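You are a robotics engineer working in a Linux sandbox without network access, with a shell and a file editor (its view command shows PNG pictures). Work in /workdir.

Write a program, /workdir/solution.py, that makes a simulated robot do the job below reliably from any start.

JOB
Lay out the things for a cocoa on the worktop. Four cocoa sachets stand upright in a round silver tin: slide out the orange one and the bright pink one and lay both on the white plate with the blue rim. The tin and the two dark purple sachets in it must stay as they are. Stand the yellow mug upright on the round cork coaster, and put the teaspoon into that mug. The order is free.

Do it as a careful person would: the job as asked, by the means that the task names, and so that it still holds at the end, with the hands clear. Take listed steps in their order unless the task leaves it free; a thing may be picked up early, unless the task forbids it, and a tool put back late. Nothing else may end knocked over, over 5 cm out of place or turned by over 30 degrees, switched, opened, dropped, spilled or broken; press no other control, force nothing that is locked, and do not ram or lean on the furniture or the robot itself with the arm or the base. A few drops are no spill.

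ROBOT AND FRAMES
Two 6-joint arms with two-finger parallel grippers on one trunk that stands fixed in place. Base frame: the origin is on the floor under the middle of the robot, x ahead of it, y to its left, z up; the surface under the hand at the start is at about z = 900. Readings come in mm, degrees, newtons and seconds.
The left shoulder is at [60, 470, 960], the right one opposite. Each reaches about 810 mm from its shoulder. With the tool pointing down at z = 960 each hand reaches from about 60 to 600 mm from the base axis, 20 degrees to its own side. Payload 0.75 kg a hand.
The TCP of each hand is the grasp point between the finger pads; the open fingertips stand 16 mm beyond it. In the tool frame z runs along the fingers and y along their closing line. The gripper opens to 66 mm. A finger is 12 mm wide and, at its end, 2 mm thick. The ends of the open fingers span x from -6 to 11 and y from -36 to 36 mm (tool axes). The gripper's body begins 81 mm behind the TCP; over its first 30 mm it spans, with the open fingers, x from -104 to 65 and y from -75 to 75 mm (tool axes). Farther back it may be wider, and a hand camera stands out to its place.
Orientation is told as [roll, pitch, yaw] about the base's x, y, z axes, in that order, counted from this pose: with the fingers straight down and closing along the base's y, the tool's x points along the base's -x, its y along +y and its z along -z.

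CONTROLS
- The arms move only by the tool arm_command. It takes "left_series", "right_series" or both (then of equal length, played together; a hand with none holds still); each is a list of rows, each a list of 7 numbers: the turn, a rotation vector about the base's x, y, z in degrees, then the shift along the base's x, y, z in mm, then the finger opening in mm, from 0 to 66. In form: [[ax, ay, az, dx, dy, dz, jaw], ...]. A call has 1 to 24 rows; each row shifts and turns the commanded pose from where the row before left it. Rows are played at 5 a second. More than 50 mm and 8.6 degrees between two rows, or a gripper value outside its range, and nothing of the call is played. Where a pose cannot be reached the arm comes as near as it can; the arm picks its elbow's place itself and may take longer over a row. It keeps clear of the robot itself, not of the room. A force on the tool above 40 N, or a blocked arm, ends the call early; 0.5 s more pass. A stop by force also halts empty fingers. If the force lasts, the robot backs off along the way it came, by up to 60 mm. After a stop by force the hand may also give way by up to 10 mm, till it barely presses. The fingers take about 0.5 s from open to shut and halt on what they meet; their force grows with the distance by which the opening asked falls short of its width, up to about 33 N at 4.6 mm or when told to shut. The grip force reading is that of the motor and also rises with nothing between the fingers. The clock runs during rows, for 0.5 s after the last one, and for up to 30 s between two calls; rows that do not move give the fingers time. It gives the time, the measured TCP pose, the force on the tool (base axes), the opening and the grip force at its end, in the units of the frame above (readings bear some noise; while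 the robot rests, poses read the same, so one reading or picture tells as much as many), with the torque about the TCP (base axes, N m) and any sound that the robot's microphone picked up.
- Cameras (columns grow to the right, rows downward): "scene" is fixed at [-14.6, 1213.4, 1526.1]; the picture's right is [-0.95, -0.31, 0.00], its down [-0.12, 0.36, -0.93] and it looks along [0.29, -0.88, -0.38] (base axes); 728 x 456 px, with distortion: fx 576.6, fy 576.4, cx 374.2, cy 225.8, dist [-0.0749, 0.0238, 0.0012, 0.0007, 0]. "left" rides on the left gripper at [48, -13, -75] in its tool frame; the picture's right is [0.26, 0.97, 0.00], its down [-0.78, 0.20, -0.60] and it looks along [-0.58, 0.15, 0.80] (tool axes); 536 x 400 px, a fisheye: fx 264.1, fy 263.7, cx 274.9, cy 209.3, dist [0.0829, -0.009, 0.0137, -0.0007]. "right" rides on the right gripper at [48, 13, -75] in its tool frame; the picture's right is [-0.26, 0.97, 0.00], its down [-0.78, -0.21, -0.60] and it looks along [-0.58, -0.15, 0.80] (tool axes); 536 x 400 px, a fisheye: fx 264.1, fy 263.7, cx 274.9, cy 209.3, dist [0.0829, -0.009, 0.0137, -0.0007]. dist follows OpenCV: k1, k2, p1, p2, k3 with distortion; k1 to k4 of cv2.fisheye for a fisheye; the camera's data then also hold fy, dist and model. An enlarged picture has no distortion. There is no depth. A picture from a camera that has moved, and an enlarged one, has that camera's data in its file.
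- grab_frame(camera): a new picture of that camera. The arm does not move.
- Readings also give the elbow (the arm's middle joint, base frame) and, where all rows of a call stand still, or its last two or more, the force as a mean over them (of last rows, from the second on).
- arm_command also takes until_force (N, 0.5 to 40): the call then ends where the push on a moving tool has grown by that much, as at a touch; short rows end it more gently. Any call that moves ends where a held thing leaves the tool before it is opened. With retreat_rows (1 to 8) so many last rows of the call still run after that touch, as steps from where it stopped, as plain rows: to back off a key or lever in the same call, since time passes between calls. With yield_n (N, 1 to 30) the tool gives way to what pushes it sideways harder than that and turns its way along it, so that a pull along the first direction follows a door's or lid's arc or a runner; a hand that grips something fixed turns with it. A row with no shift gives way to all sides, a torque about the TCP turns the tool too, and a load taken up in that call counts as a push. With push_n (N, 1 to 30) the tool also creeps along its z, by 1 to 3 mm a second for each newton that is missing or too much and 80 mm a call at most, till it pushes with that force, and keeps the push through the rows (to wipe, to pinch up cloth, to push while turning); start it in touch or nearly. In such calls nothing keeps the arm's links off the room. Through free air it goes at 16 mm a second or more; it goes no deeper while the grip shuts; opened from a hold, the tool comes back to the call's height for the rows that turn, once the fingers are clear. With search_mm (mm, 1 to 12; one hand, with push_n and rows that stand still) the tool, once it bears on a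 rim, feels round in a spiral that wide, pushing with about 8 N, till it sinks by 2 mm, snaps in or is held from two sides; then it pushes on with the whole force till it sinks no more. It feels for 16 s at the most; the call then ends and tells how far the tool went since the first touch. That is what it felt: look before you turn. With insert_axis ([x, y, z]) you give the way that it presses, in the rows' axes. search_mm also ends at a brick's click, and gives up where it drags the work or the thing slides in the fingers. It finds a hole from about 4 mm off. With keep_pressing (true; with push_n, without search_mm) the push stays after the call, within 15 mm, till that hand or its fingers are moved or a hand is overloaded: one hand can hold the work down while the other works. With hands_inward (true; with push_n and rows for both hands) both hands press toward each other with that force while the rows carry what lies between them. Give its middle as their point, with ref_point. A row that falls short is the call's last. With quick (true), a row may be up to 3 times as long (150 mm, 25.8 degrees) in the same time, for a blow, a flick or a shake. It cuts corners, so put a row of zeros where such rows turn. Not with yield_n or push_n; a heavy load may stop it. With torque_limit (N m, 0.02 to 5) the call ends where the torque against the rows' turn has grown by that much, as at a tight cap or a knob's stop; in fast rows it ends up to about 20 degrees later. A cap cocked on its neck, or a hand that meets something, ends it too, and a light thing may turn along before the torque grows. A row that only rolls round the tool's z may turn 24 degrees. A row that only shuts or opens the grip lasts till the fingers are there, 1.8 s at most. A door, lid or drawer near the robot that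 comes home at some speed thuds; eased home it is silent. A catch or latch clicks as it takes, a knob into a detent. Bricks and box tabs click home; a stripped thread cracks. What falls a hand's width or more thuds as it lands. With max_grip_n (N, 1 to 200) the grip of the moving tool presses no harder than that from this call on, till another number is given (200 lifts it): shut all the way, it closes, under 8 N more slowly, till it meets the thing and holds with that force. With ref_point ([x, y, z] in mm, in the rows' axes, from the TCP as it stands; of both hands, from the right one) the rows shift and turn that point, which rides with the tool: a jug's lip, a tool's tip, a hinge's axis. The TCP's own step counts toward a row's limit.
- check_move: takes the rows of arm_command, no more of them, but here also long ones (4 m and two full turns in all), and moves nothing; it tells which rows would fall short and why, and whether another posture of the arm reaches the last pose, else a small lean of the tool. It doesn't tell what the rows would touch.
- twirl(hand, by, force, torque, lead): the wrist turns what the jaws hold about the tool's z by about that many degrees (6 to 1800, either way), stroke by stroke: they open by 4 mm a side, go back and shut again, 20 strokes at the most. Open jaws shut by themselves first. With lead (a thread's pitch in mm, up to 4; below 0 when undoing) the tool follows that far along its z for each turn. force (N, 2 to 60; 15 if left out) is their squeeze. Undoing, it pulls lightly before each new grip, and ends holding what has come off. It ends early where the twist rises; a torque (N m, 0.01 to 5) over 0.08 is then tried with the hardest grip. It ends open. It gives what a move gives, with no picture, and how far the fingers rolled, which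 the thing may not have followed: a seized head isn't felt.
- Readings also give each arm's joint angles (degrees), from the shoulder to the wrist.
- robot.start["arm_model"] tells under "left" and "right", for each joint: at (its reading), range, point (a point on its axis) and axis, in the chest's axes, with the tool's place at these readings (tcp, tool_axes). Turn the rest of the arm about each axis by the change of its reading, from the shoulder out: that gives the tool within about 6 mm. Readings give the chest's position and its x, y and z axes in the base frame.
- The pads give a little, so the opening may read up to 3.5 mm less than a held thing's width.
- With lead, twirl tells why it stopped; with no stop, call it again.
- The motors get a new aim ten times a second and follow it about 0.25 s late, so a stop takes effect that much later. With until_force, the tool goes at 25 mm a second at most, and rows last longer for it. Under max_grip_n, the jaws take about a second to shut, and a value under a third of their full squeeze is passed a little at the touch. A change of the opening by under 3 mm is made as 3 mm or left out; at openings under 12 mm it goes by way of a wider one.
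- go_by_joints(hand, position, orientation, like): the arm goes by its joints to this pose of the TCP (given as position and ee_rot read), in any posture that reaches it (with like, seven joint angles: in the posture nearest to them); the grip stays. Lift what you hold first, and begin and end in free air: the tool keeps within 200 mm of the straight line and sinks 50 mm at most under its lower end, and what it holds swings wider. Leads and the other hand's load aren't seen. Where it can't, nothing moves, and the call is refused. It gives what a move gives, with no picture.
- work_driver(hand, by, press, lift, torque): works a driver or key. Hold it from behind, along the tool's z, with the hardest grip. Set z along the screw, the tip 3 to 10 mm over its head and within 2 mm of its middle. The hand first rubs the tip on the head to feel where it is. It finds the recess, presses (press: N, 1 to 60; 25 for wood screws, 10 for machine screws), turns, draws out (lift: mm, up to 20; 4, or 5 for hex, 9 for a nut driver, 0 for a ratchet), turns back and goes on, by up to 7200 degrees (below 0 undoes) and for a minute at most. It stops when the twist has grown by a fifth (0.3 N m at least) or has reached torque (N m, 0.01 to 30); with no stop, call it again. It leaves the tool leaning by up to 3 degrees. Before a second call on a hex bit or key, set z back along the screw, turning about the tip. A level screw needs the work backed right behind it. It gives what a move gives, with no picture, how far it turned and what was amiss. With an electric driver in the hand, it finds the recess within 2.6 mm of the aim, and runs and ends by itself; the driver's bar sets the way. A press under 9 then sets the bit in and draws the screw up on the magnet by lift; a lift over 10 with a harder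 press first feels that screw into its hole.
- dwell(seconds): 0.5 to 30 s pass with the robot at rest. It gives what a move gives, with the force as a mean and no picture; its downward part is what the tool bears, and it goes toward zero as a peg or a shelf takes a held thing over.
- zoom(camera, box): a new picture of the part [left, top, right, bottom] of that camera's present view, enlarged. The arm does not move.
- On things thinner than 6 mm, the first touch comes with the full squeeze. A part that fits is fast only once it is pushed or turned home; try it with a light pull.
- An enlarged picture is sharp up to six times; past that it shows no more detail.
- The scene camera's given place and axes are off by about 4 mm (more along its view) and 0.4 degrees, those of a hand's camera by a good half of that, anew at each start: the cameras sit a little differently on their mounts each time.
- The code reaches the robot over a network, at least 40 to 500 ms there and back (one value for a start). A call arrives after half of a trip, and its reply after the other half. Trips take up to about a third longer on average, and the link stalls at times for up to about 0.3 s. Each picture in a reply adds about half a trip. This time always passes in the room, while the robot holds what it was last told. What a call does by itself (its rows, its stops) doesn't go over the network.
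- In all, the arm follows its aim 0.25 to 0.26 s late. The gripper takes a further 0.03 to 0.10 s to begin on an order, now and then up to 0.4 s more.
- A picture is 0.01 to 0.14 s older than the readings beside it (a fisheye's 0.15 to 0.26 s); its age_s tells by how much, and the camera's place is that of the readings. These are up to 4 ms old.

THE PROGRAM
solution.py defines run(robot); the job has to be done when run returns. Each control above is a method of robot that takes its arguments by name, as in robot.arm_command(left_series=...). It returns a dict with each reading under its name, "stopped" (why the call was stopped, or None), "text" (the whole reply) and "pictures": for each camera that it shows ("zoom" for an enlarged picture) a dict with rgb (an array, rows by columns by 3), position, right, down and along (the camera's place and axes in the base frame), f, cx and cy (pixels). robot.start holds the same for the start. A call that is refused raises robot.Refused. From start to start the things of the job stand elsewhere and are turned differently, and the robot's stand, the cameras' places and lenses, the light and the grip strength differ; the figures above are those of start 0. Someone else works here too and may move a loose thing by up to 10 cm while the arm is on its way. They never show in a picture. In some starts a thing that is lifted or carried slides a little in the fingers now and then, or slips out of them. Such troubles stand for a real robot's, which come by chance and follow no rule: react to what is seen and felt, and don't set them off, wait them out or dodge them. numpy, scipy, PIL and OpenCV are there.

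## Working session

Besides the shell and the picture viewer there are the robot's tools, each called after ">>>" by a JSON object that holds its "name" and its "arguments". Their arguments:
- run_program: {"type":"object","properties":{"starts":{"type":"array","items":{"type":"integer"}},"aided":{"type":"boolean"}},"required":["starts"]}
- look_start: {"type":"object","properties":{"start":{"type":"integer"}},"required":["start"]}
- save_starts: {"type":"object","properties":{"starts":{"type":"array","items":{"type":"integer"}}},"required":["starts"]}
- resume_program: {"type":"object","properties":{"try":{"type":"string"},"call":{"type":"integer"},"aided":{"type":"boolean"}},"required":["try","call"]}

Start 0 reads:
time: 0.0
left_position: [268.9, 111.0, 1173.8]
left_ee_rot: [0.6, 0.3, 0.0]
left_contact_force: [-0.4, 0.1, 0.1]
left_torque: [0.02, 0.01, -0.06]
left_opening: 66.0
left_gripper_force: 0.1
left_joint angles: [59.8, 20.3, 0.0, 39.1, 0.0, 121.3, 59.8]
left_elbow: [140.1, 332.2, 1220.9]
right_position: [265.6, -117.4, 1174.8]
right_ee_rot: [-0.6, 0.3, 0.1]
right_contact_force: [-0.4, -0.6, -0.2]
right_torque: [0.01, -0.04, 0.02]
right_opening: 66.0
right_gripper_force: 0.0
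right_joint angles: [59.8, 18.0, 0.0, 42.5, 0.0, 120.2, 59.6]
right_elbow: [135.1, -341.1, 1227.0]
chest position: [0.0, -0.1, 960.1]
chest axes: [[1.0, -0.0004, 0.0], [0.0004, 1.0, 0.0], [0.0, 0.0, 1.0]]
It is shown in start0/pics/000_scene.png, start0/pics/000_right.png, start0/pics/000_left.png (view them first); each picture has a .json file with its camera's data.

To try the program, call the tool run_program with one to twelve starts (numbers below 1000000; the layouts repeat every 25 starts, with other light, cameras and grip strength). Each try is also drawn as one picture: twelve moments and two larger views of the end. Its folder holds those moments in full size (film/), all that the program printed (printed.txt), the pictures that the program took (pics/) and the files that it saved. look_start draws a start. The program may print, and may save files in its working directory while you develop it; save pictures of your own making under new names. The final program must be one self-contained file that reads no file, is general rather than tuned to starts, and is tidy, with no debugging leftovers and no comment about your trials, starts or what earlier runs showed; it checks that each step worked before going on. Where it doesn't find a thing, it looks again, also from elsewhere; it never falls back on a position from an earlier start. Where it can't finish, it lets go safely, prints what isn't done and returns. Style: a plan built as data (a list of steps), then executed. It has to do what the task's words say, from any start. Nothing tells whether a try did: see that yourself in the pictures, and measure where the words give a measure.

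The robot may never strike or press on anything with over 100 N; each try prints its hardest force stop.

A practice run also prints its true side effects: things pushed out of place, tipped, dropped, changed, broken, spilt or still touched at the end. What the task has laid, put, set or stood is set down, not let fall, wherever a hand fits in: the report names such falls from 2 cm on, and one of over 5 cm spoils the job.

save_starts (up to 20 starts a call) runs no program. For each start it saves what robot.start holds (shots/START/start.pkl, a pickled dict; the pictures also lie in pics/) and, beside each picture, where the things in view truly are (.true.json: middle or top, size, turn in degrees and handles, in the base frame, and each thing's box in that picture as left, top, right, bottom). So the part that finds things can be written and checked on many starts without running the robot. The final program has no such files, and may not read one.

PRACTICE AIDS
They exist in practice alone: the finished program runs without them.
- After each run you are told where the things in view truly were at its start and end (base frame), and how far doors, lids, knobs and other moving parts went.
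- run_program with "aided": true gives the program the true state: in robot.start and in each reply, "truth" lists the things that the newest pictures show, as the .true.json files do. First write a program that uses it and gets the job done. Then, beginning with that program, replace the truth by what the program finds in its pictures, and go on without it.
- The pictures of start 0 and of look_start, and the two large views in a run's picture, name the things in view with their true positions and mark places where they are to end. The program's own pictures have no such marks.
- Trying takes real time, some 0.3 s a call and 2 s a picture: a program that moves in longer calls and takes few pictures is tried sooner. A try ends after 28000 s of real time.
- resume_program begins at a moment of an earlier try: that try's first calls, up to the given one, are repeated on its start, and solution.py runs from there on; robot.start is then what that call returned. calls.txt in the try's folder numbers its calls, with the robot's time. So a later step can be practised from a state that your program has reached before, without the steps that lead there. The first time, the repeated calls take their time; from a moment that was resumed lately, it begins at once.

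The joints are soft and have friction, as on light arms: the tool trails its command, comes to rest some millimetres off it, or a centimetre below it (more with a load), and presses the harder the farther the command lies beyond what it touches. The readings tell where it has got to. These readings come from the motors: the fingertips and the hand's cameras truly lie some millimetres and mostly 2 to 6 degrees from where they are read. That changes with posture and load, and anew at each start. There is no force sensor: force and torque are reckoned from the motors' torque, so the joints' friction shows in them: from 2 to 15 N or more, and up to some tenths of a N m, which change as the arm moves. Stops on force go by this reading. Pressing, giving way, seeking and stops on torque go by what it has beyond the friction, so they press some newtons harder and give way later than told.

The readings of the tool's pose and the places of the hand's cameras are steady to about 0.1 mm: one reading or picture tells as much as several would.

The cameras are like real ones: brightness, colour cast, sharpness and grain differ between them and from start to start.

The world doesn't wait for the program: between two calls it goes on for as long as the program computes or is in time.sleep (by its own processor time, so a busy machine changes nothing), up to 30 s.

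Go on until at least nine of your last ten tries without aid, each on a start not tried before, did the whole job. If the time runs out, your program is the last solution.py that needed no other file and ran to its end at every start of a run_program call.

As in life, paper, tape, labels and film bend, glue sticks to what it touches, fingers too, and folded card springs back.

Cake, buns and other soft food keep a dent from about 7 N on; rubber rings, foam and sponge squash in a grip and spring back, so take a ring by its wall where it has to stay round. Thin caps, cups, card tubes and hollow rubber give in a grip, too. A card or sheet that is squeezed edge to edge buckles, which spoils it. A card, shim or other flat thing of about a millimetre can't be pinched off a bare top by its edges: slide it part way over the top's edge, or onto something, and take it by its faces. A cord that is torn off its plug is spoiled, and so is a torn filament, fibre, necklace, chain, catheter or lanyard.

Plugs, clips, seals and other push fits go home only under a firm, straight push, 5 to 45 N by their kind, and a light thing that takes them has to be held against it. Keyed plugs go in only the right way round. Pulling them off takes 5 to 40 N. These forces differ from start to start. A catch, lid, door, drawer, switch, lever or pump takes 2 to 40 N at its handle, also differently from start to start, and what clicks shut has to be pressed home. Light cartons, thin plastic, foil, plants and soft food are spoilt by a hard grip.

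```bash
cd /workdir; ls -laR . | head -50; cat start0/pics/*.json; nproc; free -g; python3 -c "import cv2, scipy, numpy; print(cv2.__version__, scipy.__version__, numpy.__version__)"
```

```text
.:
total 16
drwxr-xr-x  4 agent agent 4096 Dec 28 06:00 .
drwxr-xr-x 22 root  root  4096 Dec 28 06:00 ..
drwxr-xr-x  2 agent agent 4096 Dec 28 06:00 pics
drwxr-xr-x  3 agent agent 4096 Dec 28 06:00 start0

./pics:
total 8
drwxr-xr-x 2 agent agent 4096 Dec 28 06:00 .
drwxr-xr-x 4 agent agent 4096 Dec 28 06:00 ..

./start0:
total 12
drwxr-xr-x 3 agent agent 4096 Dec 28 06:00 .
drwxr-xr-x 4 agent agent 4096 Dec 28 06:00 ..
drwxr-xr-x 2 agent agent 4096 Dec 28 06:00 pics

./start0/pics:
total 1064
drwxr-xr-x 2 agent agent   4096 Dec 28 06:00 .
drwxr-xr-x 3 agent agent   4096 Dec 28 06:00 ..
-rw-r--r-- 1 agent agent    271 Jan  1  1970 000_left.json
-rw-r--r-- 1 agent agent 278995 Jan  1  1970 000_left.png
-rw-r--r-- 1 agent agent    274 Jan  1  1970 000_right.json
-rw-r--r-- 1 agent agent 290416 Jan  1  1970 000_right.png
-rw-r--r-- 1 agent agent    274 Jan  1  1970 000_scene.json
-rw-r--r-- 1 agent agent 494325 Jan  1  1970 000_scene.png
{"position": [221.5, 98.7, 1248.4], "right": [-0.2565, 0.9665, 0.0141], "down": [0.7791, 0.1981, 0.5948], "along": [0.5721, 0.1635, -0.8037], "f": 264.1, "cx": 274.9, "cy": 209.3, "fy": 263.7, "dist": [0.0829, -0.009, 0.0137, -0.0007], "model": "fisheye", "age_s": 0.201}{"position": [218.2, -104.0, 1250.4], "right": [0.2541, 0.9671, -0.0097], "down": [0.7795, -0.1989, 0.594], "along": [0.5726, -0.1585, -0.8043], "f": 264.1, "cx": 274.9, "cy": 209.3, "fy": 263.7, "dist": [0.0829, -0.009, 0.0137, -0.0007], "model": "fisheye", "age_s": 0.228}{"position": [-14.6, 1213.4, 1526.1], "right": [-0.9504, -0.311, 0.0], "down": [-0.118, 0.3604, -0.9253], "along":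 [0.2878, -0.8794, -0.3793], "f": 576.6, "cx": 374.2, "cy": 225.8, "fy": 576.4, "dist": [-0.0749, 0.0238, 0.0012, 0.0007, 0], "model": "radial", "age_s": 0.101}2
               total        used        free      shared  buff/cache   available
Mem:               3           0           3           0           0           3
Swap:              0           0           0
4.12.0 1.16.1 2.3.5
```

View /workdir/start0/pics/000_scene.png

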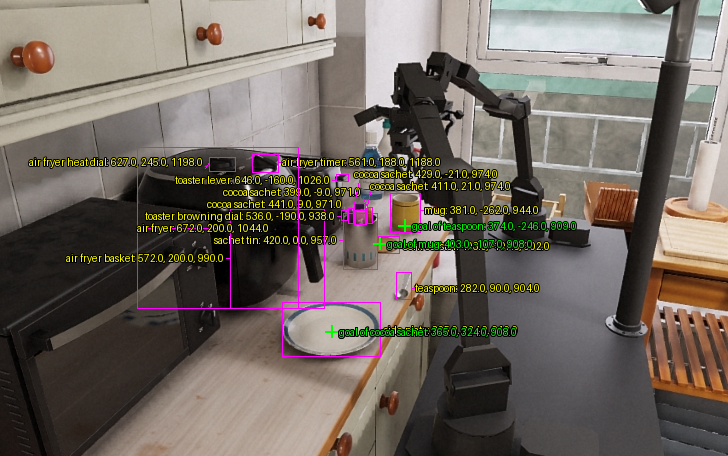

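View /workdir/start0/pics/000_right.png

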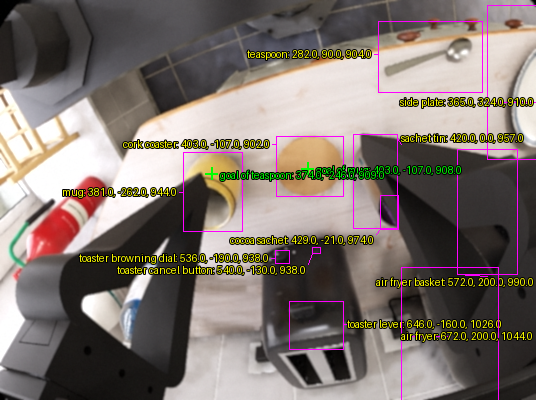

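View /workdir/start0/pics/000_left.png

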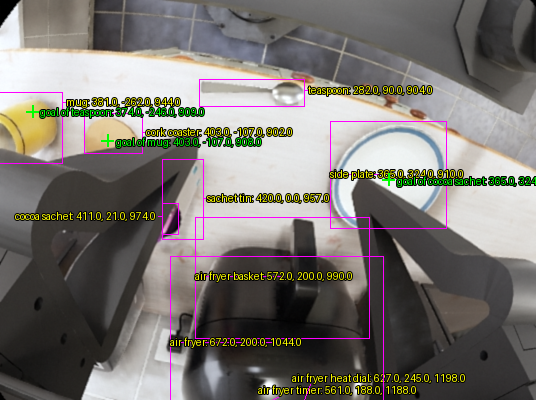

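>>> {"name": "save_starts", "arguments": {"starts": [0,1,2,3,4,5,6,7,8,9,10,11,12]}}

```text
shots/0: start.pkl, pics/000_scene.true.json, pics/000_right.true.json, pics/000_left.true.json
shots/1: start.pkl, pics/000_scene.true.json, pics/000_right.true.json, pics/000_left.true.json
shots/2: start.pkl, pics/000_scene.true.json, pics/000_right.true.json, pics/000_left.true.json
shots/3: start.pkl, pics/000_scene.true.json, pics/000_right.true.json, pics/000_left.true.json
shots/4: start.pkl, pics/000_scene.true.json, pics/000_right.true.json, pics/000_left.true.json
shots/5: start.pkl, pics/000_scene.true.json, pics/000_right.true.json, pics/000_left.true.json
shots/6: start.pkl, pics/000_scene.true.json, pics/000_right.true.json, pics/000_left.true.json
shots/7: start.pkl, pics/000_scene.true.json, pics/000_right.true.json, pics/000_left.true.json
shots/8: start.pkl, pics/000_scene.true.json, pics/000_right.true.json, pics/000_left.true.json
shots/9: start.pkl, pics/000_scene.true.json, pics/000_right.true.json, pics/000_left.true.json
shots/10: start.pkl, pics/000_scene.true.json, pics/000_right.true.json, pics/000_left.true.json
shots/11: start.pkl, pics/000_scene.true.json, pics/000_right.true.json, pics/000_left.true.json
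shots/12: start.pkl, pics/000_scene.true.json, pics/000_right.true.json, pics/000_left.true.json
```

```bash
cd /workdir; ls -R shots/0; cat shots/0/pics/000_scene.true.json; echo; python3 -c "
import pickle
d=pickle.load(open('shots/0/start.pkl','rb'))
for k,v in d.items():
    if k=='pictures':
        for c,p in v.items(): print(c,{a:(b.shape if a=='rgb' else b) for a,b in p.items()})
    else: print(k, repr(v))
"
```

```text
shots/0:
pics
start.pkl

shots/0/pics:
000_left.json
000_left.png
000_left.true.json
000_right.json
000_right.png
000_right.true.json
000_scene.json
000_scene.png
000_scene.true.json
{"time_s": 0.0, "things": [{"name": "cocoa sachet", "centre": [399.0, -9.0, 971.0], "size": [24.0, 10.0, 135.0], "yaw": -67.0, "tilt": 0, "foot_top_z": [904.0, 1039.0], "box": [367, 207, 372, 223]}, {"name": "side plate", "centre": [365.0, 324.0, 910.0], "size": [190.0, 181.0, 20.0], "yaw": 157.0, "tilt": 0, "foot_top_z": [900.0, 920.0], "box": [282, 302, 380, 356]}, {"name": "cocoa sachet", "centre": [411.0, 21.0, 974.0], "size": [24.0, 10.0, 141.0], "yaw": -157.0, "tilt": 0, "foot_top_z": [904.0, 1045.0], "box": [355, 210, 366, 224]}, {"name": "mug", "centre": [381.0, -262.0, 944.0], "size": [116.0, 78.0, 88.0], "yaw": -66.0, "tilt": 0, "foot_top_z": [900.0, 988.0], "handles": [[401.0, -308.0, 950.0]], "box": [390, 193, 420, 232]}, {"name": "cork coaster", "centre": [403.0, -107.0, 902.0], "size": [100.0, 100.0, 5.0], "yaw": 85.0, "tilt": 0, "foot_top_z": [900.0, 905.0], "box": [377, 236, 399, 253]}, {"name": "teaspoon", "centre": [282.0, 90.0, 904.0], "size": [134.0, 24.0, 8.0], "yaw": 98.0, "tilt": 0, "foot_top_z": [900.0, 908.0], "box": [396, 272, 411, 299]}, {"name": "cocoa sachet", "centre": [429.0, -21.0, 974.0], "size": [24.0, 10.0, 141.0], "yaw": 23.0, "tilt":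 0, "foot_top_z": [904.0, 1045.0], "box": [354, 203, 365, 224]}, {"name": "cocoa sachet", "centre": [441.0, 9.0, 971.0], "size": [24.0, 10.0, 135.0], "yaw": 113.0, "tilt": 0, "foot_top_z": [904.0, 1039.0], "box": [348, 208, 353, 223]}, {"name": "sachet tin", "centre": [420.0, 0.0, 957.0], "size": [80.0, 80.0, 115.0], "yaw": 0.0, "tilt": 0, "foot_top_z": [900.0, 1015.0], "box": [343, 213, 377, 269]}, {"name": "air fryer timer", "centre": [561.0, 188.0, 1188.0], "handles": [[560.0, 188.0, 1190.0]], "moves": "turns", "axis": [0.33, 0.0, -0.94], "pivot": [564.0, 188.0, 1179.0], "now": 0.0, "shut_open": [0.0, 210.0], "box": [252, 154, 278, 172]}, {"name": "toaster cancel button", "centre": [540.0, -130.0, 938.0], "handles": [[538.0, -130.0, 938.0]], "moves": "slides", "axis": [1.0, 0.0, 0.0], "now": -0.0, "shut_open": [0.0, 2.0]}, {"name": "air fryer basket", "centre": [572.0, 200.0, 990.0], "handles": [[456.0, 200.0, 990.0]], "moves": "slides", "axis": [-1.0, 0.0, 0.0], "now": 0.0, "shut_open": [0.0, 200.0], "box": [230, 209, 324, 308]}, {"name": "toaster browning dial", "centre": [536.0, -190.0, 938.0], "handles": [[536.0, -190.0, 938.0]], "moves": "turns", "axis": [1.0, 0.0, 0.0], "pivot": [542.0, -190.0, 938.0], "now": 100.0, "shut_open": [0.0, 250.0], "box": [341, 210, 347, 220]}, {"name": "air fryer heat dial", "centre": [627.0, 245.0, 1198.0], "handles": [[627.0, 245.0, 1200.0]], "moves": "turns", "axis": [0.0, 0.0, -1.0], "pivot": [627.0, 245.0, 1189.0], "now": 0.0, "shut_open": [0.0, 240.0], "box": [209, 157, 235, 171]}, {"name": "toaster lever", "centre": [646.0, -160.0, 1026.0], "handles": [[527.0, -160.0, 1063.0]], "moves": "slides", "axis": [0.0, 0.0, -1.0], "now": -0.0, "shut_open": [0.0, 76.0], "box": [336, 174, 348, 181]}, {"name": "air fryer", "centre": [672.0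, 200.0, 1044.0], "size": [284.0, 312.0, 288.0], "yaw": -90.0, "tilt": 0, "foot_top_z": [900.0, 1188.0], "box": [137, 147, 298, 308]}]}
stopped None
text 'time: 0.0\nleft_position: [268.9, 111.0, 1173.8]\nleft_ee_rot: [0.6, 0.3, 0.0]\nleft_contact_force: [-0.4, 0.1, 0.1]\nleft_torque: [0.02, 0.01, -0.06]\nleft_opening: 66.0\nleft_gripper_force: 0.1\nleft_joint angles: [59.8, 20.3, 0.0, 39.1, 0.0, 121.3, 59.8]\nleft_elbow: [140.1, 332.2, 1220.9]\nright_position: [265.6, -117.4, 1174.8]\nright_ee_rot: [-0.6, 0.3, 0.1]\nright_contact_force: [-0.4, -0.6, -0.2]\nright_torque: [0.01, -0.04, 0.02]\nright_opening: 66.0\nright_gripper_force: 0.0\nright_joint angles: [59.8, 18.0, 0.0, 42.5, 0.0, 120.2, 59.6]\nright_elbow: [135.1, -341.1, 1227.0]\nchest position: [0.0, -0.1, 960.1]\nchest axes: [[1.0, -0.0004, 0.0], [0.0004, 1.0, 0.0], [0.0, 0.0, 1.0]]'
time 0.0
left_position [268.9, 111.0, 1173.8]
left_ee_rot [0.6, 0.3, 0.0]
left_contact_force [-0.4, 0.1, 0.1]
left_torque [0.02, 0.01, -0.06]
left_opening 66.0
left_gripper_force 0.1
left_joint angles [59.8, 20.3, 0.0, 39.1, 0.0, 121.3, 59.8]
left_elbow [140.1, 332.2, 1220.9]
right_position [265.6, -117.4, 1174.8]
right_ee_rot [-0.6, 0.3, 0.1]
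right_contact_force [-0.4, -0.6, -0.2]
right_torque [0.01, -0.04, 0.02]
right_opening 66.0
right_gripper_force 0.0
right_joint angles [59.8, 18.0, 0.0, 42.5, 0.0, 120.2, 59.6]
right_elbow [135.1, -341.1, 1227.0]
chest position [0.0, -0.1, 960.1]
chest axes [[1.0, -0.0004, 0.0], [0.0004, 1.0, 0.0], [0.0, 0.0, 1.0]]
scene {'position': array([ -14.6, 1213.4, 1526.1]), 'right': array([-0.9504, -0.311 ,  0.    ]), 'down': array([-0.118 ,  0.3604, -0.9253]), 'along': array([ 0.2878, -0.8794, -0.3793]), 'f': 576.6, 'cx': 374.2, 'cy': 225.8, 'fy': 576.4, 'dist': array([-0.0749,  0.0238,  0.0012,  0.0007,  0.    ]), 'model': 'radial', 'age_s': 0.101, 'rgb': (456, 728, 3)}
right {'position': array([ 218.2, -104. , 1250.4]), 'right': array([ 0.2541,  0.9671, -0.0097]), 'down': array([ 0.7795, -0.1989,  0.594 ]), 'along': array([ 0.5726, -0.1585, -0.8043]), 'f': 264.1, 'cx': 274.9, 'cy': 209.3, 'fy': 263.7, 'dist': array([ 0.0829, -0.009 ,  0.0137, -0.0007]), 'model': 'fisheye', 'age_s': 0.228, 'rgb': (400, 536, 3)}
left {'position': array([ 221.5,   98.7, 1248.4]), 'right': array([-0.2565,  0.9665,  0.0141]), 'down': array([0.7791, 0.1981, 0.5948]), 'along': array([ 0.5721,  0.1635, -0.8037]), 'f': 264.1, 'cx': 274.9, 'cy': 209.3, 'fy': 263.7, 'dist': array([ 0.0829, -0.009 ,  0.0137, -0.0007]), 'model': 'fisheye', 'age_s': 0.201, 'rgb': (400, 536, 3)}
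arm_model {'left': {'at': [59.83, 20.25, 0.0, 39.13, -0.03, 121.34, 59.76], 'range': [[-175.0, 175.0], [-104.0, 70.0], [0.0, 0.0], [2.0, 178.0], [-175.0, 175.0], [-105.0, 126.0], [-175.0, 175.0]], 'point': [[60.0, 470.0, -48.1], [60.0, 470.0, 0.0], [60.0, 470.0, 0.0], [140.3, 331.9, 260.8], [226.8, 183.1, 362.7], [270.0, 108.7, 413.6], [269.4, 109.9, 308.9]], 'axis': [[0.0, 0.0, -1.0], [0.8646, 0.5025, 0.0], [0.0, 0.0, 0.0], [0.8646, 0.5025, 0.0], [-0.4325, 0.7441, -0.5092], [0.8644, 0.5028, 0.0005], [0.006, -0.0112, 0.9999]], 'slides': [False, False, False, False, False, False, False], 'tcp': [268.9, 110.9, 213.9], 'tool_axes': [[-1.0, 0.0002, 0.0052], [0.0003, 0.9999, 0.0112], [-0.0052, 0.0112, -0.9999]]}, 'right': {'at': [59.79, 18.04, 0.0, 42.47, -0.02, 120.16, 59.65], 'range': [[-175.0, 175.0], [-104.0, 70.0], [0.0, 0.0], [2.0, 178.0], [-175.0, 175.0], [-105.0, 126.0], [-175.0, 175.0]], 'point': [[60.0, -470.0, -48.0], [60.0, -470.0, 0.0], [60.0, -470.0, 0.0], [135.2, -340.8, 266.8], [222.8, -190.4, 365.3], [266.6, -115.1, 414.5], [266.0, -116.2, 309.8]], 'axis': [[0.0, 0.0, 1.0], [-0.8642, 0.5032, 0.0], [0.0, 0.0, 0.0], [-0.8642, 0.5032, 0.0], [0.4379, 0.7522, 0.4924], [-0.8641, 0.5033, -0.0003], [-0.0056, -0.0101, -0.9999]], 'slides': [False, False, False, False, False, False, False], 'tcp': [265.6, -117.2, 214.8], 'tool_axes': [[-1.0, -0.0015, 0.0048], [-0.0015, 0.9999, -0.0101], [-0.0048, -0.0101, -0.9999]]}}
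```

>>> {"name": "save_starts", "arguments": {"starts": [13,14,15,16,17,18,19,20,21,22,23,24]}}

```text
shots/13: start.pkl, pics/000_scene.true.json, pics/000_right.true.json, pics/000_left.true.json
shots/14: start.pkl, pics/000_scene.true.json, pics/000_right.true.json, pics/000_left.true.json
shots/15: start.pkl, pics/000_scene.true.json, pics/000_right.true.json, pics/000_left.true.json
shots/16: start.pkl, pics/000_scene.true.json, pics/000_right.true.json, pics/000_left.true.json
shots/17: start.pkl, pics/000_scene.true.json, pics/000_right.true.json, pics/000_left.true.json
shots/18: start.pkl, pics/000_scene.true.json, pics/000_right.true.json, pics/000_left.true.json
shots/19: start.pkl, pics/000_scene.true.json, pics/000_right.true.json, pics/000_left.true.json
shots/20: start.pkl, pics/000_scene.true.json, pics/000_right.true.json, pics/000_left.true.json
shots/21: start.pkl, pics/000_scene.true.json, pics/000_right.true.json, pics/000_left.true.json
shots/22: start.pkl, pics/000_scene.true.json, pics/000_right.true.json, pics/000_left.true.json
shots/23: start.pkl, pics/000_scene.true.json, pics/000_right.true.json, pics/000_left.true.json
shots/24: start.pkl, pics/000_scene.true.json, pics/000_right.true.json, pics/000_left.true.json
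```

```bash
cd /workdir; cat > summ.py <<'E'
import json,glob,pickle,sys
import numpy as np
for s in range(25):
    try: d=pickle.load(open(f'shots/{s}/start.pkl','rb'))
    except: continue
    th={}
    seen=set()
    for c in ['scene','left','right']:
        for t in json.load(open(f'shots/{s}/pics/000_{c}.true.json'))['things']:
            k=(t['name'],tuple(t['centre']))
            if k in seen: continue
            seen.add(k); th.setdefault(t['name'],[]).append(t)
    print('---',s,d['left_position'],d['right_position'],d['chest position'],d['scene']['position'] if 'scene' in d else '')
    for n in ['sachet tin','cocoa sachet','side plate','mug','cork coaster','teaspoon','air fryer','toaster']:
        for t in th.get(n,[]):
            print('  ',n,t['centre'],t.get('size'),t.get('yaw'),t.get('tilt'),t.get('handles',''))
    print('   others', [n for n in th if n not in ['sachet tin','cocoa sachet','side plate','mug','cork coaster','teaspoon','air fryer','toaster'] and not n.startswith(('air fryer','toaster'))])
E
python3 summ.py
```

```text
--- 0 [268.9, 111.0, 1173.8] [265.6, -117.4, 1174.8] [0.0, -0.1, 960.1] 
   sachet tin [420.0, 0.0, 957.0] [80.0, 80.0, 115.0] 0.0 0 
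   cocoa sachet [399.0, -9.0, 971.0] [24.0, 10.0, 135.0] -67.0 0 
   cocoa sachet [411.0, 21.0, 974.0] [24.0, 10.0, 141.0] -157.0 0 
   cocoa sachet [429.0, -21.0, 974.0] [24.0, 10.0, 141.0] 23.0 0 
   cocoa sachet [441.0, 9.0, 971.0] [24.0, 10.0, 135.0] 113.0 0 
   side plate [365.0, 324.0, 910.0] [190.0, 181.0, 20.0] 157.0 0 
   mug [381.0, -262.0, 944.0] [116.0, 78.0, 88.0] -66.0 0 [[401.0, -308.0, 950.0]]
   cork coaster [403.0, -107.0, 902.0] [100.0, 100.0, 5.0] 85.0 0 
   teaspoon [282.0, 90.0, 904.0] [134.0, 24.0, 8.0] 98.0 0 
   air fryer [672.0, 200.0, 1044.0] [284.0, 312.0, 288.0] -90.0 0 
   others []
--- 1 [300.2, 469.8, 1170.1] [255.0, -138.3, 1174.6] [0.0, 0.0, 960.1] 
   sachet tin [420.0, 50.0, 957.0] [80.0, 80.0, 115.0] 0.0 0 
   cocoa sachet [399.0, 41.0, 971.0] [24.0, 10.0, 135.0] -67.0 0 
   cocoa sachet [411.0, 71.0, 974.0] [24.0, 10.0, 141.0] -157.0 0 
   cocoa sachet [429.0, 29.0, 974.0] [24.0, 10.0, 141.0] 23.0 0 
   cocoa sachet [441.0, 59.0, 971.0] [24.0, 10.0, 135.0] 113.0 0 
   side plate [371.0, 346.0, 910.0] [190.0, 181.0, 20.0] -23.0 0 
   mug [385.0, -251.0, 944.0] [116.0, 78.0, 88.0] -109.0 0 [[369.0, -299.0, 950.0]]
   cork coaster [450.0, -77.0, 902.0] [100.0, 100.0, 5.0] 45.0 0 
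   teaspoon [316.0, 65.0, 904.0] [134.0, 24.0, 8.0] 66.0 0 
   others ['mini oven heat dial', 'mini oven timer', 'mini oven door']
--- 2 [263.0, 123.6, 1174.1] [268.3, -110.2, 1174.2] [0.1, 0.0, 960.0] 
   sachet tin [420.0, 50.0, 957.0] [80.0, 80.0, 115.0] 0.0 0 
   cocoa sachet [399.0, 41.0, 971.0] [24.0, 10.0, 135.0] -67.0 0 
   cocoa sachet [411.0, 71.0, 974.0] [24.0, 10.0, 141.0] -157.0 0 
   cocoa sachet [429.0, 29.0, 974.0] [24.0, 10.0, 141.0] 23.0 0 
   cocoa sachet [441.0, 59.0, 971.0] [24.0, 10.0, 135.0] 113.0 0 
   side plate [351.0, 391.0, 910.0] [190.0, 181.0, 20.0] 88.0 0 
   mug [375.0, -183.0, 944.0] [116.0, 78.0, 88.0] -4.0 0 [[425.0, -187.0, 950.0]]
   cork coaster [398.0, -75.0, 902.0] [100.0, 100.0, 5.0] -92.0 0 
   teaspoon [295.0, 146.0, 904.0] [134.0, 24.0, 8.0] 74.0 0 
   others ['lid']
--- 3 [267.4, 114.2, 1174.9] [274.1, -96.2, 1174.2] [0.1, 0.0, 960.1] 
   sachet tin [420.0, 50.0, 957.0] [80.0, 80.0, 115.0] 0.0 0 
   cocoa sachet [399.0, 41.0, 971.0] [24.0, 10.0, 135.0] -67.0 0 
   cocoa sachet [411.0, 71.0, 974.0] [24.0, 10.0, 141.0] -157.0 0 
   cocoa sachet [429.0, 29.0, 974.0] [24.0, 10.0, 141.0] 23.0 0 
   cocoa sachet [441.0, 59.0, 971.0] [24.0, 10.0, 135.0] 113.0 0 
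   side plate [381.0, 347.0, 910.0] [190.0, 181.0, 20.0] -75.0 0 
   mug [401.0, -256.0, 944.0] [116.0, 78.0, 88.0] 34.0 0 [[442.0, -228.0, 950.0]]
   cork coaster [312.0, -74.0, 902.0] [100.0, 100.0, 5.0] 17.0 0 
   teaspoon [286.0, 97.0, 904.0] [134.0, 24.0, 8.0] -85.0 0 
   others ['lid']
--- 4 [263.9, 121.9, 1175.2] [265.3, -116.9, 1174.8] [0.1, -0.0, 960.0] 
   sachet tin [420.0, 50.0, 957.0] [80.0, 80.0, 115.0] 0.0 0 
   cocoa sachet [399.0, 41.0, 971.0] [24.0, 10.0, 135.0] -67.0 0 
   cocoa sachet [411.0, 71.0, 974.0] [24.0, 10.0, 141.0] -157.0 0 
   cocoa sachet [429.0, 29.0, 974.0] [24.0, 10.0, 141.0] 23.0 0 
   cocoa sachet [441.0, 59.0, 971.0] [24.0, 10.0, 135.0] 113.0 0 
   side plate [359.0, 335.0, 910.0] [190.0, 181.0, 20.0] -143.0 0 
   mug [339.0, -254.0, 944.0] [116.0, 78.0, 88.0] -167.0 0 [[291.0, -265.0, 950.0]]
   cork coaster [457.0, -97.0, 902.0] [100.0, 100.0, 5.0] 89.0 0 
   teaspoon [334.0, 101.0, 904.0] [134.0, 24.0, 8.0] 78.0 0 
   others ['lid']
--- 5 [265.0, 118.6, 1174.4] [257.6, -133.8, 1174.8] [-0.1, -0.2, 959.9] 
   sachet tin [420.0, 50.0, 957.0] [80.0, 80.0, 115.0] 0.0 0 
   cocoa sachet [399.0, 41.0, 971.0] [24.0, 10.0, 135.0] -67.0 0 
   cocoa sachet [411.0, 71.0, 974.0] [24.0, 10.0, 141.0] -157.0 0 
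   cocoa sachet [429.0, 29.0, 974.0] [24.0, 10.0, 141.0] 23.0 0 
   cocoa sachet [441.0, 59.0, 971.0] [24.0, 10.0, 135.0] 113.0 0 
   side plate [354.0, 394.0, 910.0] [190.0, 181.0, 20.0] 152.0 0 
   mug [370.0, -256.0, 944.0] [116.0, 78.0, 88.0] 83.0 0 [[377.0, -207.0, 950.0]]
   cork coaster [432.0, -98.0, 902.0] [100.0, 100.0, 5.0] 52.0 0 
   teaspoon [305.0, 74.0, 904.0] [134.0, 24.0, 8.0] -87.0 0 
   others ['lid']
--- 6 [300.7, 469.2, 1173.0] [263.1, -122.7, 1174.4] [-0.0, 0.2, 960.0] 
   sachet tin [420.0, 50.0, 957.0] [80.0, 80.0, 115.0] 0.0 0 
   cocoa sachet [399.0, 41.0, 971.0] [24.0, 10.0, 135.0] -67.0 0 
   cocoa sachet [411.0, 71.0, 974.0] [24.0, 10.0, 141.0] -157.0 0 
   side plate [342.0, 341.0, 910.0] [190.0, 181.0, 20.0] -4.0 0 
   mug [430.0, -261.0, 944.0] [116.0, 78.0, 88.0] -81.0 0 [[438.0, -310.0, 950.0]]
   cork coaster [425.0, -82.0, 902.0] [100.0, 100.0, 5.0] -47.0 0 
   teaspoon [371.0, 140.0, 904.0] [134.0, 24.0, 8.0] 180.0 0 
   others ['mini oven heat dial', 'mini oven timer', 'mini oven door']
--- 7 [300.5, 469.9, 1158.0] [300.5, -470.3, 1158.1] [-0.0, -0.1, 960.0] 
   cocoa sachet [399.0, 41.0, 971.0] [24.0, 10.0, 135.0] -67.0 0 
   cocoa sachet [411.0, 71.0, 974.0] [24.0, 10.0, 141.0] -157.0 0 
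   side plate [348.0, 362.0, 910.0] [190.0, 181.0, 20.0] 100.0 0 
   mug [460.0, -223.0, 944.0] [116.0, 78.0, 88.0] 124.0 0 [[432.0, -181.0, 950.0]]
   cork coaster [337.0, -77.0, 902.0] [100.0, 100.0, 5.0] 84.0 0 
   teaspoon [300.0, 99.0, 904.0] [134.0, 24.0, 8.0] -93.0 0 
   others ['second spray bottle trigger', 'lid', 'mini oven heat dial', 'spray bottle', 'mouthwash bottle', 'mini oven timer', 'mini oven door', 'cutlery unit top drawer']
--- 8 [258.9, 130.4, 1174.7] [272.2, -100.8, 1174.4] [0.0, 0.1, 959.9] 
   sachet tin [420.0, 50.0, 957.0] [80.0, 80.0, 115.0] 0.0 0 
   cocoa sachet [399.0, 41.0, 971.0] [24.0, 10.0, 135.0] -67.0 0 
   cocoa sachet [411.0, 71.0, 974.0] [24.0, 10.0, 141.0] -157.0 0 
   cocoa sachet [429.0, 29.0, 974.0] [24.0, 10.0, 141.0] 23.0 0 
   cocoa sachet [441.0, 59.0, 971.0] [24.0, 10.0, 135.0] 113.0 0 
   side plate [394.0, 353.0, 910.0] [190.0, 181.0, 20.0] 170.0 0 
   mug [416.0, -230.0, 944.0] [116.0, 78.0, 88.0] 126.0 0 [[387.0, -189.0, 950.0]]
   cork coaster [327.0, -84.0, 902.0] [100.0, 100.0, 5.0] -162.0 0 
   teaspoon [356.0, 173.0, 904.0] [134.0, 24.0, 8.0] 20.0 0 
   others ['lid']
--- 9 [256.8, 135.7, 1175.0] [300.5, -470.3, 1158.0] [-0.1, -0.2, 959.9] 
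   sachet tin [420.0, 50.0, 957.0] [80.0, 80.0, 115.0] 0.0 0 
   cocoa sachet [399.0, 41.0, 971.0] [24.0, 10.0, 135.0] -67.0 0 
   cocoa sachet [411.0, 71.0, 974.0] [24.0, 10.0, 141.0] -157.0 0 
   cocoa sachet [441.0, 59.0, 971.0] [24.0, 10.0, 135.0] 113.0 0 
   cocoa sachet [429.0, 29.0, 974.0] [24.0, 10.0, 141.0] 23.0 0 
   side plate [346.0, 369.0, 910.0] [190.0, 181.0, 20.0] 87.0 0 
   mug [434.0, -255.0, 944.0] [116.0, 78.0, 88.0] -48.0 0 [[468.0, -292.0, 950.0]]
   cork coaster [362.0, -70.0, 902.0] [100.0, 100.0, 5.0] -75.0 0 
   teaspoon [370.0, 176.0, 904.0] [134.0, 24.0, 8.0] -116.0 0 
   others ['second spray bottle trigger', 'lid', 'spray bottle', 'mouthwash bottle']
--- 10 [262.9, 122.6, 1174.6] [270.5, -105.3, 1174.4] [0.0, 0.1, 960.0] 
   sachet tin [420.0, 50.0, 957.0] [80.0, 80.0, 115.0] 0.0 0 
   cocoa sachet [399.0, 41.0, 971.0] [24.0, 10.0, 135.0] -67.0 0 
   cocoa sachet [411.0, 71.0, 974.0] [24.0, 10.0, 141.0] -157.0 0 
   cocoa sachet [429.0, 29.0, 974.0] [24.0, 10.0, 141.0] 23.0 0 
   cocoa sachet [441.0, 59.0, 971.0] [24.0, 10.0, 135.0] 113.0 0 
   side plate [368.0, 344.0, 910.0] [190.0, 181.0, 20.0] -150.0 0 
   mug [322.0, -176.0, 944.0] [116.0, 78.0, 88.0] -100.0 0 [[314.0, -225.0, 950.0]]
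   cork coaster [447.0, -96.0, 902.0] [100.0, 100.0, 5.0] 17.0 0 
   teaspoon [302.0, 103.0, 904.0] [134.0, 24.0, 8.0] -68.0 0 
   others ['lid']
--- 11 [300.8, 470.2, 1172.4] [301.7, -186.1, 1175.0] [0.0, 0.1, 960.0] 
   sachet tin [420.0, 0.0, 957.0] [80.0, 80.0, 115.0] 0.0 0 
   cocoa sachet [399.0, -9.0, 971.0] [24.0, 10.0, 135.0] -67.0 0 
   cocoa sachet [411.0, 21.0, 974.0] [24.0, 10.0, 141.0] -157.0 0 
   cocoa sachet [429.0, -21.0, 974.0] [24.0, 10.0, 141.0] 23.0 0 
   cocoa sachet [441.0, 9.0, 971.0] [24.0, 10.0, 135.0] 113.0 0 
   side plate [359.0, 259.0, 910.0] [190.0, 181.0, 20.0] 71.0 0 
   mug [326.0, -288.0, 944.0] [116.0, 78.0, 88.0] 2.0 0 [[376.0, -286.0, 950.0]]
   cork coaster [351.0, -140.0, 902.0] [100.0, 100.0, 5.0] 0.0 0 
   teaspoon [336.0, 52.0, 904.0] [134.0, 24.0, 8.0] 74.0 0 
   others ['mini oven heat dial', 'mini oven timer', 'mini oven door', 'lid']
--- 12 [305.3, 180.6, 1174.4] [262.8, -122.9, 1174.4] [0.1, -0.0, 959.8] 
   sachet tin [420.0, 50.0, 957.0] [80.0, 80.0, 115.0] 0.0 0 
   cocoa sachet [399.0, 41.0, 971.0] [24.0, 10.0, 135.0] -67.0 0 
   cocoa sachet [411.0, 71.0, 974.0] [24.0, 10.0, 141.0] -157.0 0 
   cocoa sachet [441.0, 59.0, 971.0] [24.0, 10.0, 135.0] 113.0 0 
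   cocoa sachet [429.0, 29.0, 974.0] [24.0, 10.0, 141.0] 23.0 0 
   side plate [387.0, 389.0, 910.0] [190.0, 181.0, 20.0] -101.0 0 
   mug [321.0, -225.0, 944.0] [116.0, 78.0, 88.0] 20.0 0 [[368.0, -208.0, 950.0]]
   cork coaster [422.0, -85.0, 902.0] [100.0, 100.0, 5.0] -44.0 0 
   teaspoon [366.0, 163.0, 904.0] [134.0, 24.0, 8.0] -139.0 0 
   air fryer [672.0, 250.0, 1044.0] [284.0, 312.0, 288.0] -90.0 0 
   others []
--- 13 [300.4, 470.1, 1171.8] [293.8, -198.5, 1175.4] [0.0, -0.1, 960.0] 
   sachet tin [420.0, 0.0, 957.0] [80.0, 80.0, 115.0] 0.0 0 
   cocoa sachet [399.0, -9.0, 971.0] [24.0, 10.0, 135.0] -67.0 0 
   cocoa sachet [411.0, 21.0, 974.0] [24.0, 10.0, 141.0] -157.0 0 
   cocoa sachet [429.0, -21.0, 974.0] [24.0, 10.0, 141.0] 23.0 0 
   cocoa sachet [441.0, 9.0, 971.0] [24.0, 10.0, 135.0] 113.0 0 
   side plate [364.0, 283.0, 910.0] [190.0, 181.0, 20.0] 23.0 0 
   mug [451.0, -292.0, 944.0] [116.0, 78.0, 88.0] 125.0 0 [[423.0, -251.0, 950.0]]
   cork coaster [453.0, -127.0, 902.0] [100.0, 100.0, 5.0] -156.0 0 
   teaspoon [281.0, 10.0, 904.0] [134.0, 24.0, 8.0] -84.0 0 
   others ['mini oven heat dial', 'mini oven timer', 'mini oven door']
--- 14 [255.0, 139.0, 1174.8] [269.9, -108.0, 1174.6] [-0.2, -0.1, 960.1] 
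   sachet tin [420.0, 100.0, 957.0] [80.0, 80.0, 115.0] 0.0 0 
   cocoa sachet [399.0, 91.0, 971.0] [24.0, 10.0, 135.0] -67.0 0 
   cocoa sachet [411.0, 121.0, 974.0] [24.0, 10.0, 141.0] -157.0 0 
   cocoa sachet [429.0, 79.0, 974.0] [24.0, 10.0, 141.0] 23.0 0 
   cocoa sachet [441.0, 109.0, 971.0] [24.0, 10.0, 135.0] 113.0 0 
   side plate [394.0, 352.0, 910.0] [190.0, 181.0, 20.0] -170.0 0 
   mug [352.0, -216.0, 944.0] [116.0, 78.0, 88.0] -130.0 0 [[320.0, -254.0, 950.0]]
   cork coaster [314.0, -36.0, 902.0] [100.0, 100.0, 5.0] -46.0 0 
   teaspoon [422.0, 195.0, 904.0] [134.0, 24.0, 8.0] 7.0 0 
   others ['lid', 'second spray bottle trigger']
--- 15 [300.3, 469.7, 1171.2] [257.5, -133.5, 1174.5] [0.0, -0.2, 959.9] 
   sachet tin [420.0, 50.0, 957.0] [80.0, 80.0, 115.0] 0.0 0 
   cocoa sachet [399.0, 41.0, 971.0] [24.0, 10.0, 135.0] -67.0 0 
   cocoa sachet [411.0, 71.0, 974.0] [24.0, 10.0, 141.0] -157.0 0 
   cocoa sachet [429.0, 29.0, 974.0] [24.0, 10.0, 141.0] 23.0 0 
   cocoa sachet [441.0, 59.0, 971.0] [24.0, 10.0, 135.0] 113.0 0 
   side plate [344.0, 314.0, 910.0] [190.0, 181.0, 20.0] -78.0 0 
   mug [484.0, -220.0, 944.0] [116.0, 78.0, 88.0] -92.0 0 [[482.0, -270.0, 950.0]]
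   cork coaster [346.0, -135.0, 902.0] [100.0, 100.0, 5.0] 160.0 0 
   teaspoon [318.0, 46.0, 904.0] [134.0, 24.0, 8.0] 91.0 0 
   others ['mini oven heat dial', 'mini oven timer', 'mini oven door']
--- 16 [266.7, 114.4, 1174.6] [263.2, -122.5, 1174.3] [-0.1, -0.1, 960.0] 
   sachet tin [420.0, 50.0, 957.0] [80.0, 80.0, 115.0] 0.0 0 
   cocoa sachet [399.0, 41.0, 971.0] [24.0, 10.0, 135.0] -67.0 0 
   cocoa sachet [411.0, 71.0, 974.0] [24.0, 10.0, 141.0] -157.0 0 
   cocoa sachet [429.0, 29.0, 974.0] [24.0, 10.0, 141.0] 23.0 0 
   cocoa sachet [441.0, 59.0, 971.0] [24.0, 10.0, 135.0] 113.0 0 
   side plate [369.0, 313.0, 910.0] [190.0, 181.0, 20.0] 158.0 0 
   mug [462.0, -229.0, 944.0] [116.0, 78.0, 88.0] 90.0 0 [[462.0, -179.0, 950.0]]
   cork coaster [358.0, -94.0, 902.0] [100.0, 100.0, 5.0] -16.0 0 
   teaspoon [307.0, 73.0, 904.0] [134.0, 24.0, 8.0] 90.0 0 
   others ['lid']
--- 17 [271.5, 103.3, 1174.2] [255.6, -136.6, 1175.1] [-0.0, -0.0, 960.1] 
   sachet tin [420.0, 50.0, 957.0] [80.0, 80.0, 115.0] 0.0 0 
   cocoa sachet [399.0, 41.0, 971.0] [24.0, 10.0, 135.0] -67.0 0 
   cocoa sachet [411.0, 71.0, 974.0] [24.0, 10.0, 141.0] -157.0 0 
   cocoa sachet [429.0, 29.0, 974.0] [24.0, 10.0, 141.0] 23.0 0 
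   cocoa sachet [441.0, 59.0, 971.0] [24.0, 10.0, 135.0] 113.0 0 
   side plate [365.0, 305.0, 910.0] [190.0, 181.0, 20.0] -92.0 0 
   mug [375.0, -248.0, 944.0] [116.0, 78.0, 88.0] -90.0 0 [[376.0, -298.0, 950.0]]
   cork coaster [471.0, -80.0, 902.0] [100.0, 100.0, 5.0] -169.0 0 
   teaspoon [301.0, 28.0, 904.0] [134.0, 24.0, 8.0] 90.0 0 
   others ['lid']
--- 18 [269.5, 109.1, 1174.1] [272.6, -99.9, 1174.4] [0.0, -0.1, 959.9] 
   sachet tin [420.0, 50.0, 957.0] [80.0, 80.0, 115.0] 0.0 0 
   cocoa sachet [399.0, 41.0, 971.0] [24.0, 10.0, 135.0] -67.0 0 
   cocoa sachet [411.0, 71.0, 974.0] [24.0, 10.0, 141.0] -157.0 0 
   cocoa sachet [429.0, 29.0, 974.0] [24.0, 10.0, 141.0] 23.0 0 
   cocoa sachet [441.0, 59.0, 971.0] [24.0, 10.0, 135.0] 113.0 0 
   side plate [344.0, 290.0, 910.0] [190.0, 181.0, 20.0] 178.0 0 
   mug [373.0, -268.0, 944.0] [116.0, 78.0, 88.0] 8.0 0 [[422.0, -261.0, 950.0]]
   cork coaster [340.0, -77.0, 902.0] [100.0, 100.0, 5.0] 180.0 0 
   teaspoon [319.0, 150.0, 904.0] [134.0, 24.0, 8.0] 174.0 0 
   others ['lid']
--- 19 [306.6, 179.1, 1174.9] [263.5, -121.7, 1174.7] [0.1, -0.1, 960.2] 
   sachet tin [420.0, 50.0, 957.0] [80.0, 80.0, 115.0] 0.0 0 
   cocoa sachet [399.0, 41.0, 971.0] [24.0, 10.0, 135.0] -67.0 0 
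   cocoa sachet [411.0, 71.0, 974.0] [24.0, 10.0, 141.0] -157.0 0 
   cocoa sachet [441.0, 59.0, 971.0] [24.0, 10.0, 135.0] 113.0 0 
   cocoa sachet [429.0, 29.0, 974.0] [24.0, 10.0, 141.0] 23.0 0 
   side plate [340.0, 360.0, 910.0] [190.0, 181.0, 20.0] -91.0 0 
   mug [395.0, -234.0, 944.0] [116.0, 78.0, 88.0] -159.0 0 [[348.0, -252.0, 950.0]]
   cork coaster [363.0, -68.0, 902.0] [100.0, 100.0, 5.0] -103.0 0 
   teaspoon [342.0, 137.0, 904.0] [134.0, 24.0, 8.0] -5.0 0 
   air fryer [672.0, 250.0, 1044.0] [284.0, 312.0, 288.0] -90.0 0 
   others []
--- 20 [264.2, 121.3, 1174.9] [270.5, -105.9, 1174.3] [-0.0, 0.2, 960.1] 
   sachet tin [420.0, 50.0, 957.0] [80.0, 80.0, 115.0] 0.0 0 
   cocoa sachet [399.0, 41.0, 971.0] [24.0, 10.0, 135.0] -67.0 0 
   cocoa sachet [411.0, 71.0, 974.0] [24.0, 10.0, 141.0] -157.0 0 
   cocoa sachet [429.0, 29.0, 974.0] [24.0, 10.0, 141.0] 23.0 0 
   cocoa sachet [441.0, 59.0, 971.0] [24.0, 10.0, 135.0] 113.0 0 
   side plate [366.0, 297.0, 910.0] [190.0, 181.0, 20.0] -20.0 0 
   mug [438.0, -237.0, 944.0] [116.0, 78.0, 88.0] -124.0 0 [[410.0, -279.0, 950.0]]
   cork coaster [413.0, -81.0, 902.0] [100.0, 100.0, 5.0] -131.0 0 
   teaspoon [279.0, 61.0, 904.0] [134.0, 24.0, 8.0] 85.0 0 
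   others ['lid']
--- 21 [300.0, 470.7, 1170.6] [261.3, -126.8, 1174.5] [-0.2, -0.1, 960.0] 
   sachet tin [420.0, 50.0, 957.0] [80.0, 80.0, 115.0] 0.0 0 
   cocoa sachet [399.0, 41.0, 971.0] [24.0, 10.0, 135.0] -67.0 0 
   cocoa sachet [411.0, 71.0, 974.0] [24.0, 10.0, 141.0] -157.0 0 
   cocoa sachet [429.0, 29.0, 974.0] [24.0, 10.0, 141.0] 23.0 0 
   cocoa sachet [441.0, 59.0, 971.0] [24.0, 10.0, 135.0] 113.0 0 
   side plate [367.0, 419.0, 910.0] [190.0, 181.0, 20.0] -57.0 0 
   mug [433.0, -255.0, 944.0] [116.0, 78.0, 88.0] 159.0 0 [[386.0, -237.0, 950.0]]
   cork coaster [420.0, -110.0, 902.0] [100.0, 100.0, 5.0] 56.0 0 
   teaspoon [310.0, 41.0, 904.0] [134.0, 24.0, 8.0] 109.0 0 
   others ['mini oven heat dial', 'mini oven timer', 'mini oven door']
--- 22 [271.7, 102.6, 1174.7] [258.8, -131.1, 1174.7] [0.0, -0.2, 960.0] 
   sachet tin [420.0, 50.0, 957.0] [80.0, 80.0, 115.0] 0.0 0 
   cocoa sachet [399.0, 41.0, 971.0] [24.0, 10.0, 135.0] -67.0 0 
   cocoa sachet [411.0, 71.0, 974.0] [24.0, 10.0, 141.0] -157.0 0 
   cocoa sachet [429.0, 29.0, 974.0] [24.0, 10.0, 141.0] 23.0 0 
   cocoa sachet [441.0, 59.0, 971.0] [24.0, 10.0, 135.0] 113.0 0 
   side plate [378.0, 305.0, 910.0] [190.0, 181.0, 20.0] 62.0 0 
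   mug [411.0, -201.0, 944.0] [116.0, 78.0, 88.0] -91.0 0 [[409.0, -251.0, 950.0]]
   cork coaster [380.0, -80.0, 902.0] [100.0, 100.0, 5.0] 180.0 0 
   teaspoon [341.0, 81.0, 904.0] [134.0, 24.0, 8.0] -92.0 0 
   others ['lid']
--- 23 [258.9, 131.9, 1174.8] [300.7, -470.4, 1158.6] [0.1, -0.0, 960.0] 
   sachet tin [420.0, 100.0, 957.0] [80.0, 80.0, 115.0] 0.0 0 
   cocoa sachet [399.0, 91.0, 971.0] [24.0, 10.0, 135.0] -67.0 0 
   cocoa sachet [411.0, 121.0, 974.0] [24.0, 10.0, 141.0] -157.0 0 
   cocoa sachet [429.0, 79.0, 974.0] [24.0, 10.0, 141.0] 23.0 0 
   cocoa sachet [441.0, 109.0, 971.0] [24.0, 10.0, 135.0] 113.0 0 
   side plate [403.0, 356.0, 910.0] [190.0, 181.0, 20.0] 91.0 0 
   mug [399.0, -178.0, 944.0] [116.0, 78.0, 88.0] 0.0 0 [[449.0, -178.0, 950.0]]
   cork coaster [397.0, -13.0, 902.0] [100.0, 100.0, 5.0] 13.0 0 
   teaspoon [384.0, 184.0, 904.0] [134.0, 24.0, 8.0] -1.0 0 
   others ['second spray bottle trigger', 'lid', 'spray bottle', 'mouthwash bottle']
--- 24 [269.8, 108.6, 1174.2] [261.5, -126.5, 1174.1] [0.0, 0.1, 959.9] 
   sachet tin [420.0, 50.0, 957.0] [80.0, 80.0, 115.0] 0.0 0 
   cocoa sachet [399.0, 41.0, 971.0] [24.0, 10.0, 135.0] -67.0 0 
   cocoa sachet [411.0, 71.0, 974.0] [24.0, 10.0, 141.0] -157.0 0 
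   cocoa sachet [429.0, 29.0, 974.0] [24.0, 10.0, 141.0] 23.0 0 
   cocoa sachet [441.0, 59.0, 971.0] [24.0, 10.0, 135.0] 113.0 0 
   side plate [347.0, 262.0, 910.0] [190.0, 181.0, 20.0] -4.0 0 
   mug [392.0, -230.0, 944.0] [116.0, 78.0, 88.0] -161.0 0 [[345.0, -246.0, 950.0]]
   cork coaster [438.0, -65.0, 902.0] [100.0, 100.0, 5.0] -167.0 0 
   teaspoon [331.0, 127.0, 904.0] [134.0, 24.0, 8.0] -3.0 0 
   others ['lid']
```

```bash
cd /workdir; mkdir -p v; cat > mont.py <<'E'
import sys
from PIL import Image, ImageDraw
def mont(files,out,cols,scale=1.0,crop=None,labels=None):
    ims=[Image.open(f).convert('RGB') if isinstance(f,str) else Image.fromarray(f) for f in files]
    if crop: ims=[i.crop(crop) for i in ims]
    ims=[i.resize((int(i.width*scale),int(i.height*scale)),Image.LANCZOS) for i in ims]
    w=max(i.width for i in ims);h=max(i.height for i in ims)
    rows=(len(ims)+cols-1)//cols
    M=Image.new('RGB',(w*cols,h*rows))
    for k,i in enumerate(ims):
        M.paste(i,((k%cols)*w,(k//cols)*h))
        l=labels[k] if labels else (files[k][-28:] if isinstance(files[k],str) else str(k))
        ImageDraw.Draw(M).text(((k%cols)*w+3,(k//cols)*h+3),l,fill=(0,255,0))
    M.save(out)
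if __name__=='__main__':
    mont(sys.argv[4:],sys.argv[1],int(sys.argv[2]),float(sys.argv[3]))
E
python3 mont.py v/a.png 3 0.8 shots/{0,1,2,3,4,6,7,9,14}/pics/000_scene.png
python3 mont.py v/b.png 4 0.85 shots/{0,1,2,3,7,14}/pics/000_{right,left}.png
```

```text
(no output)
```

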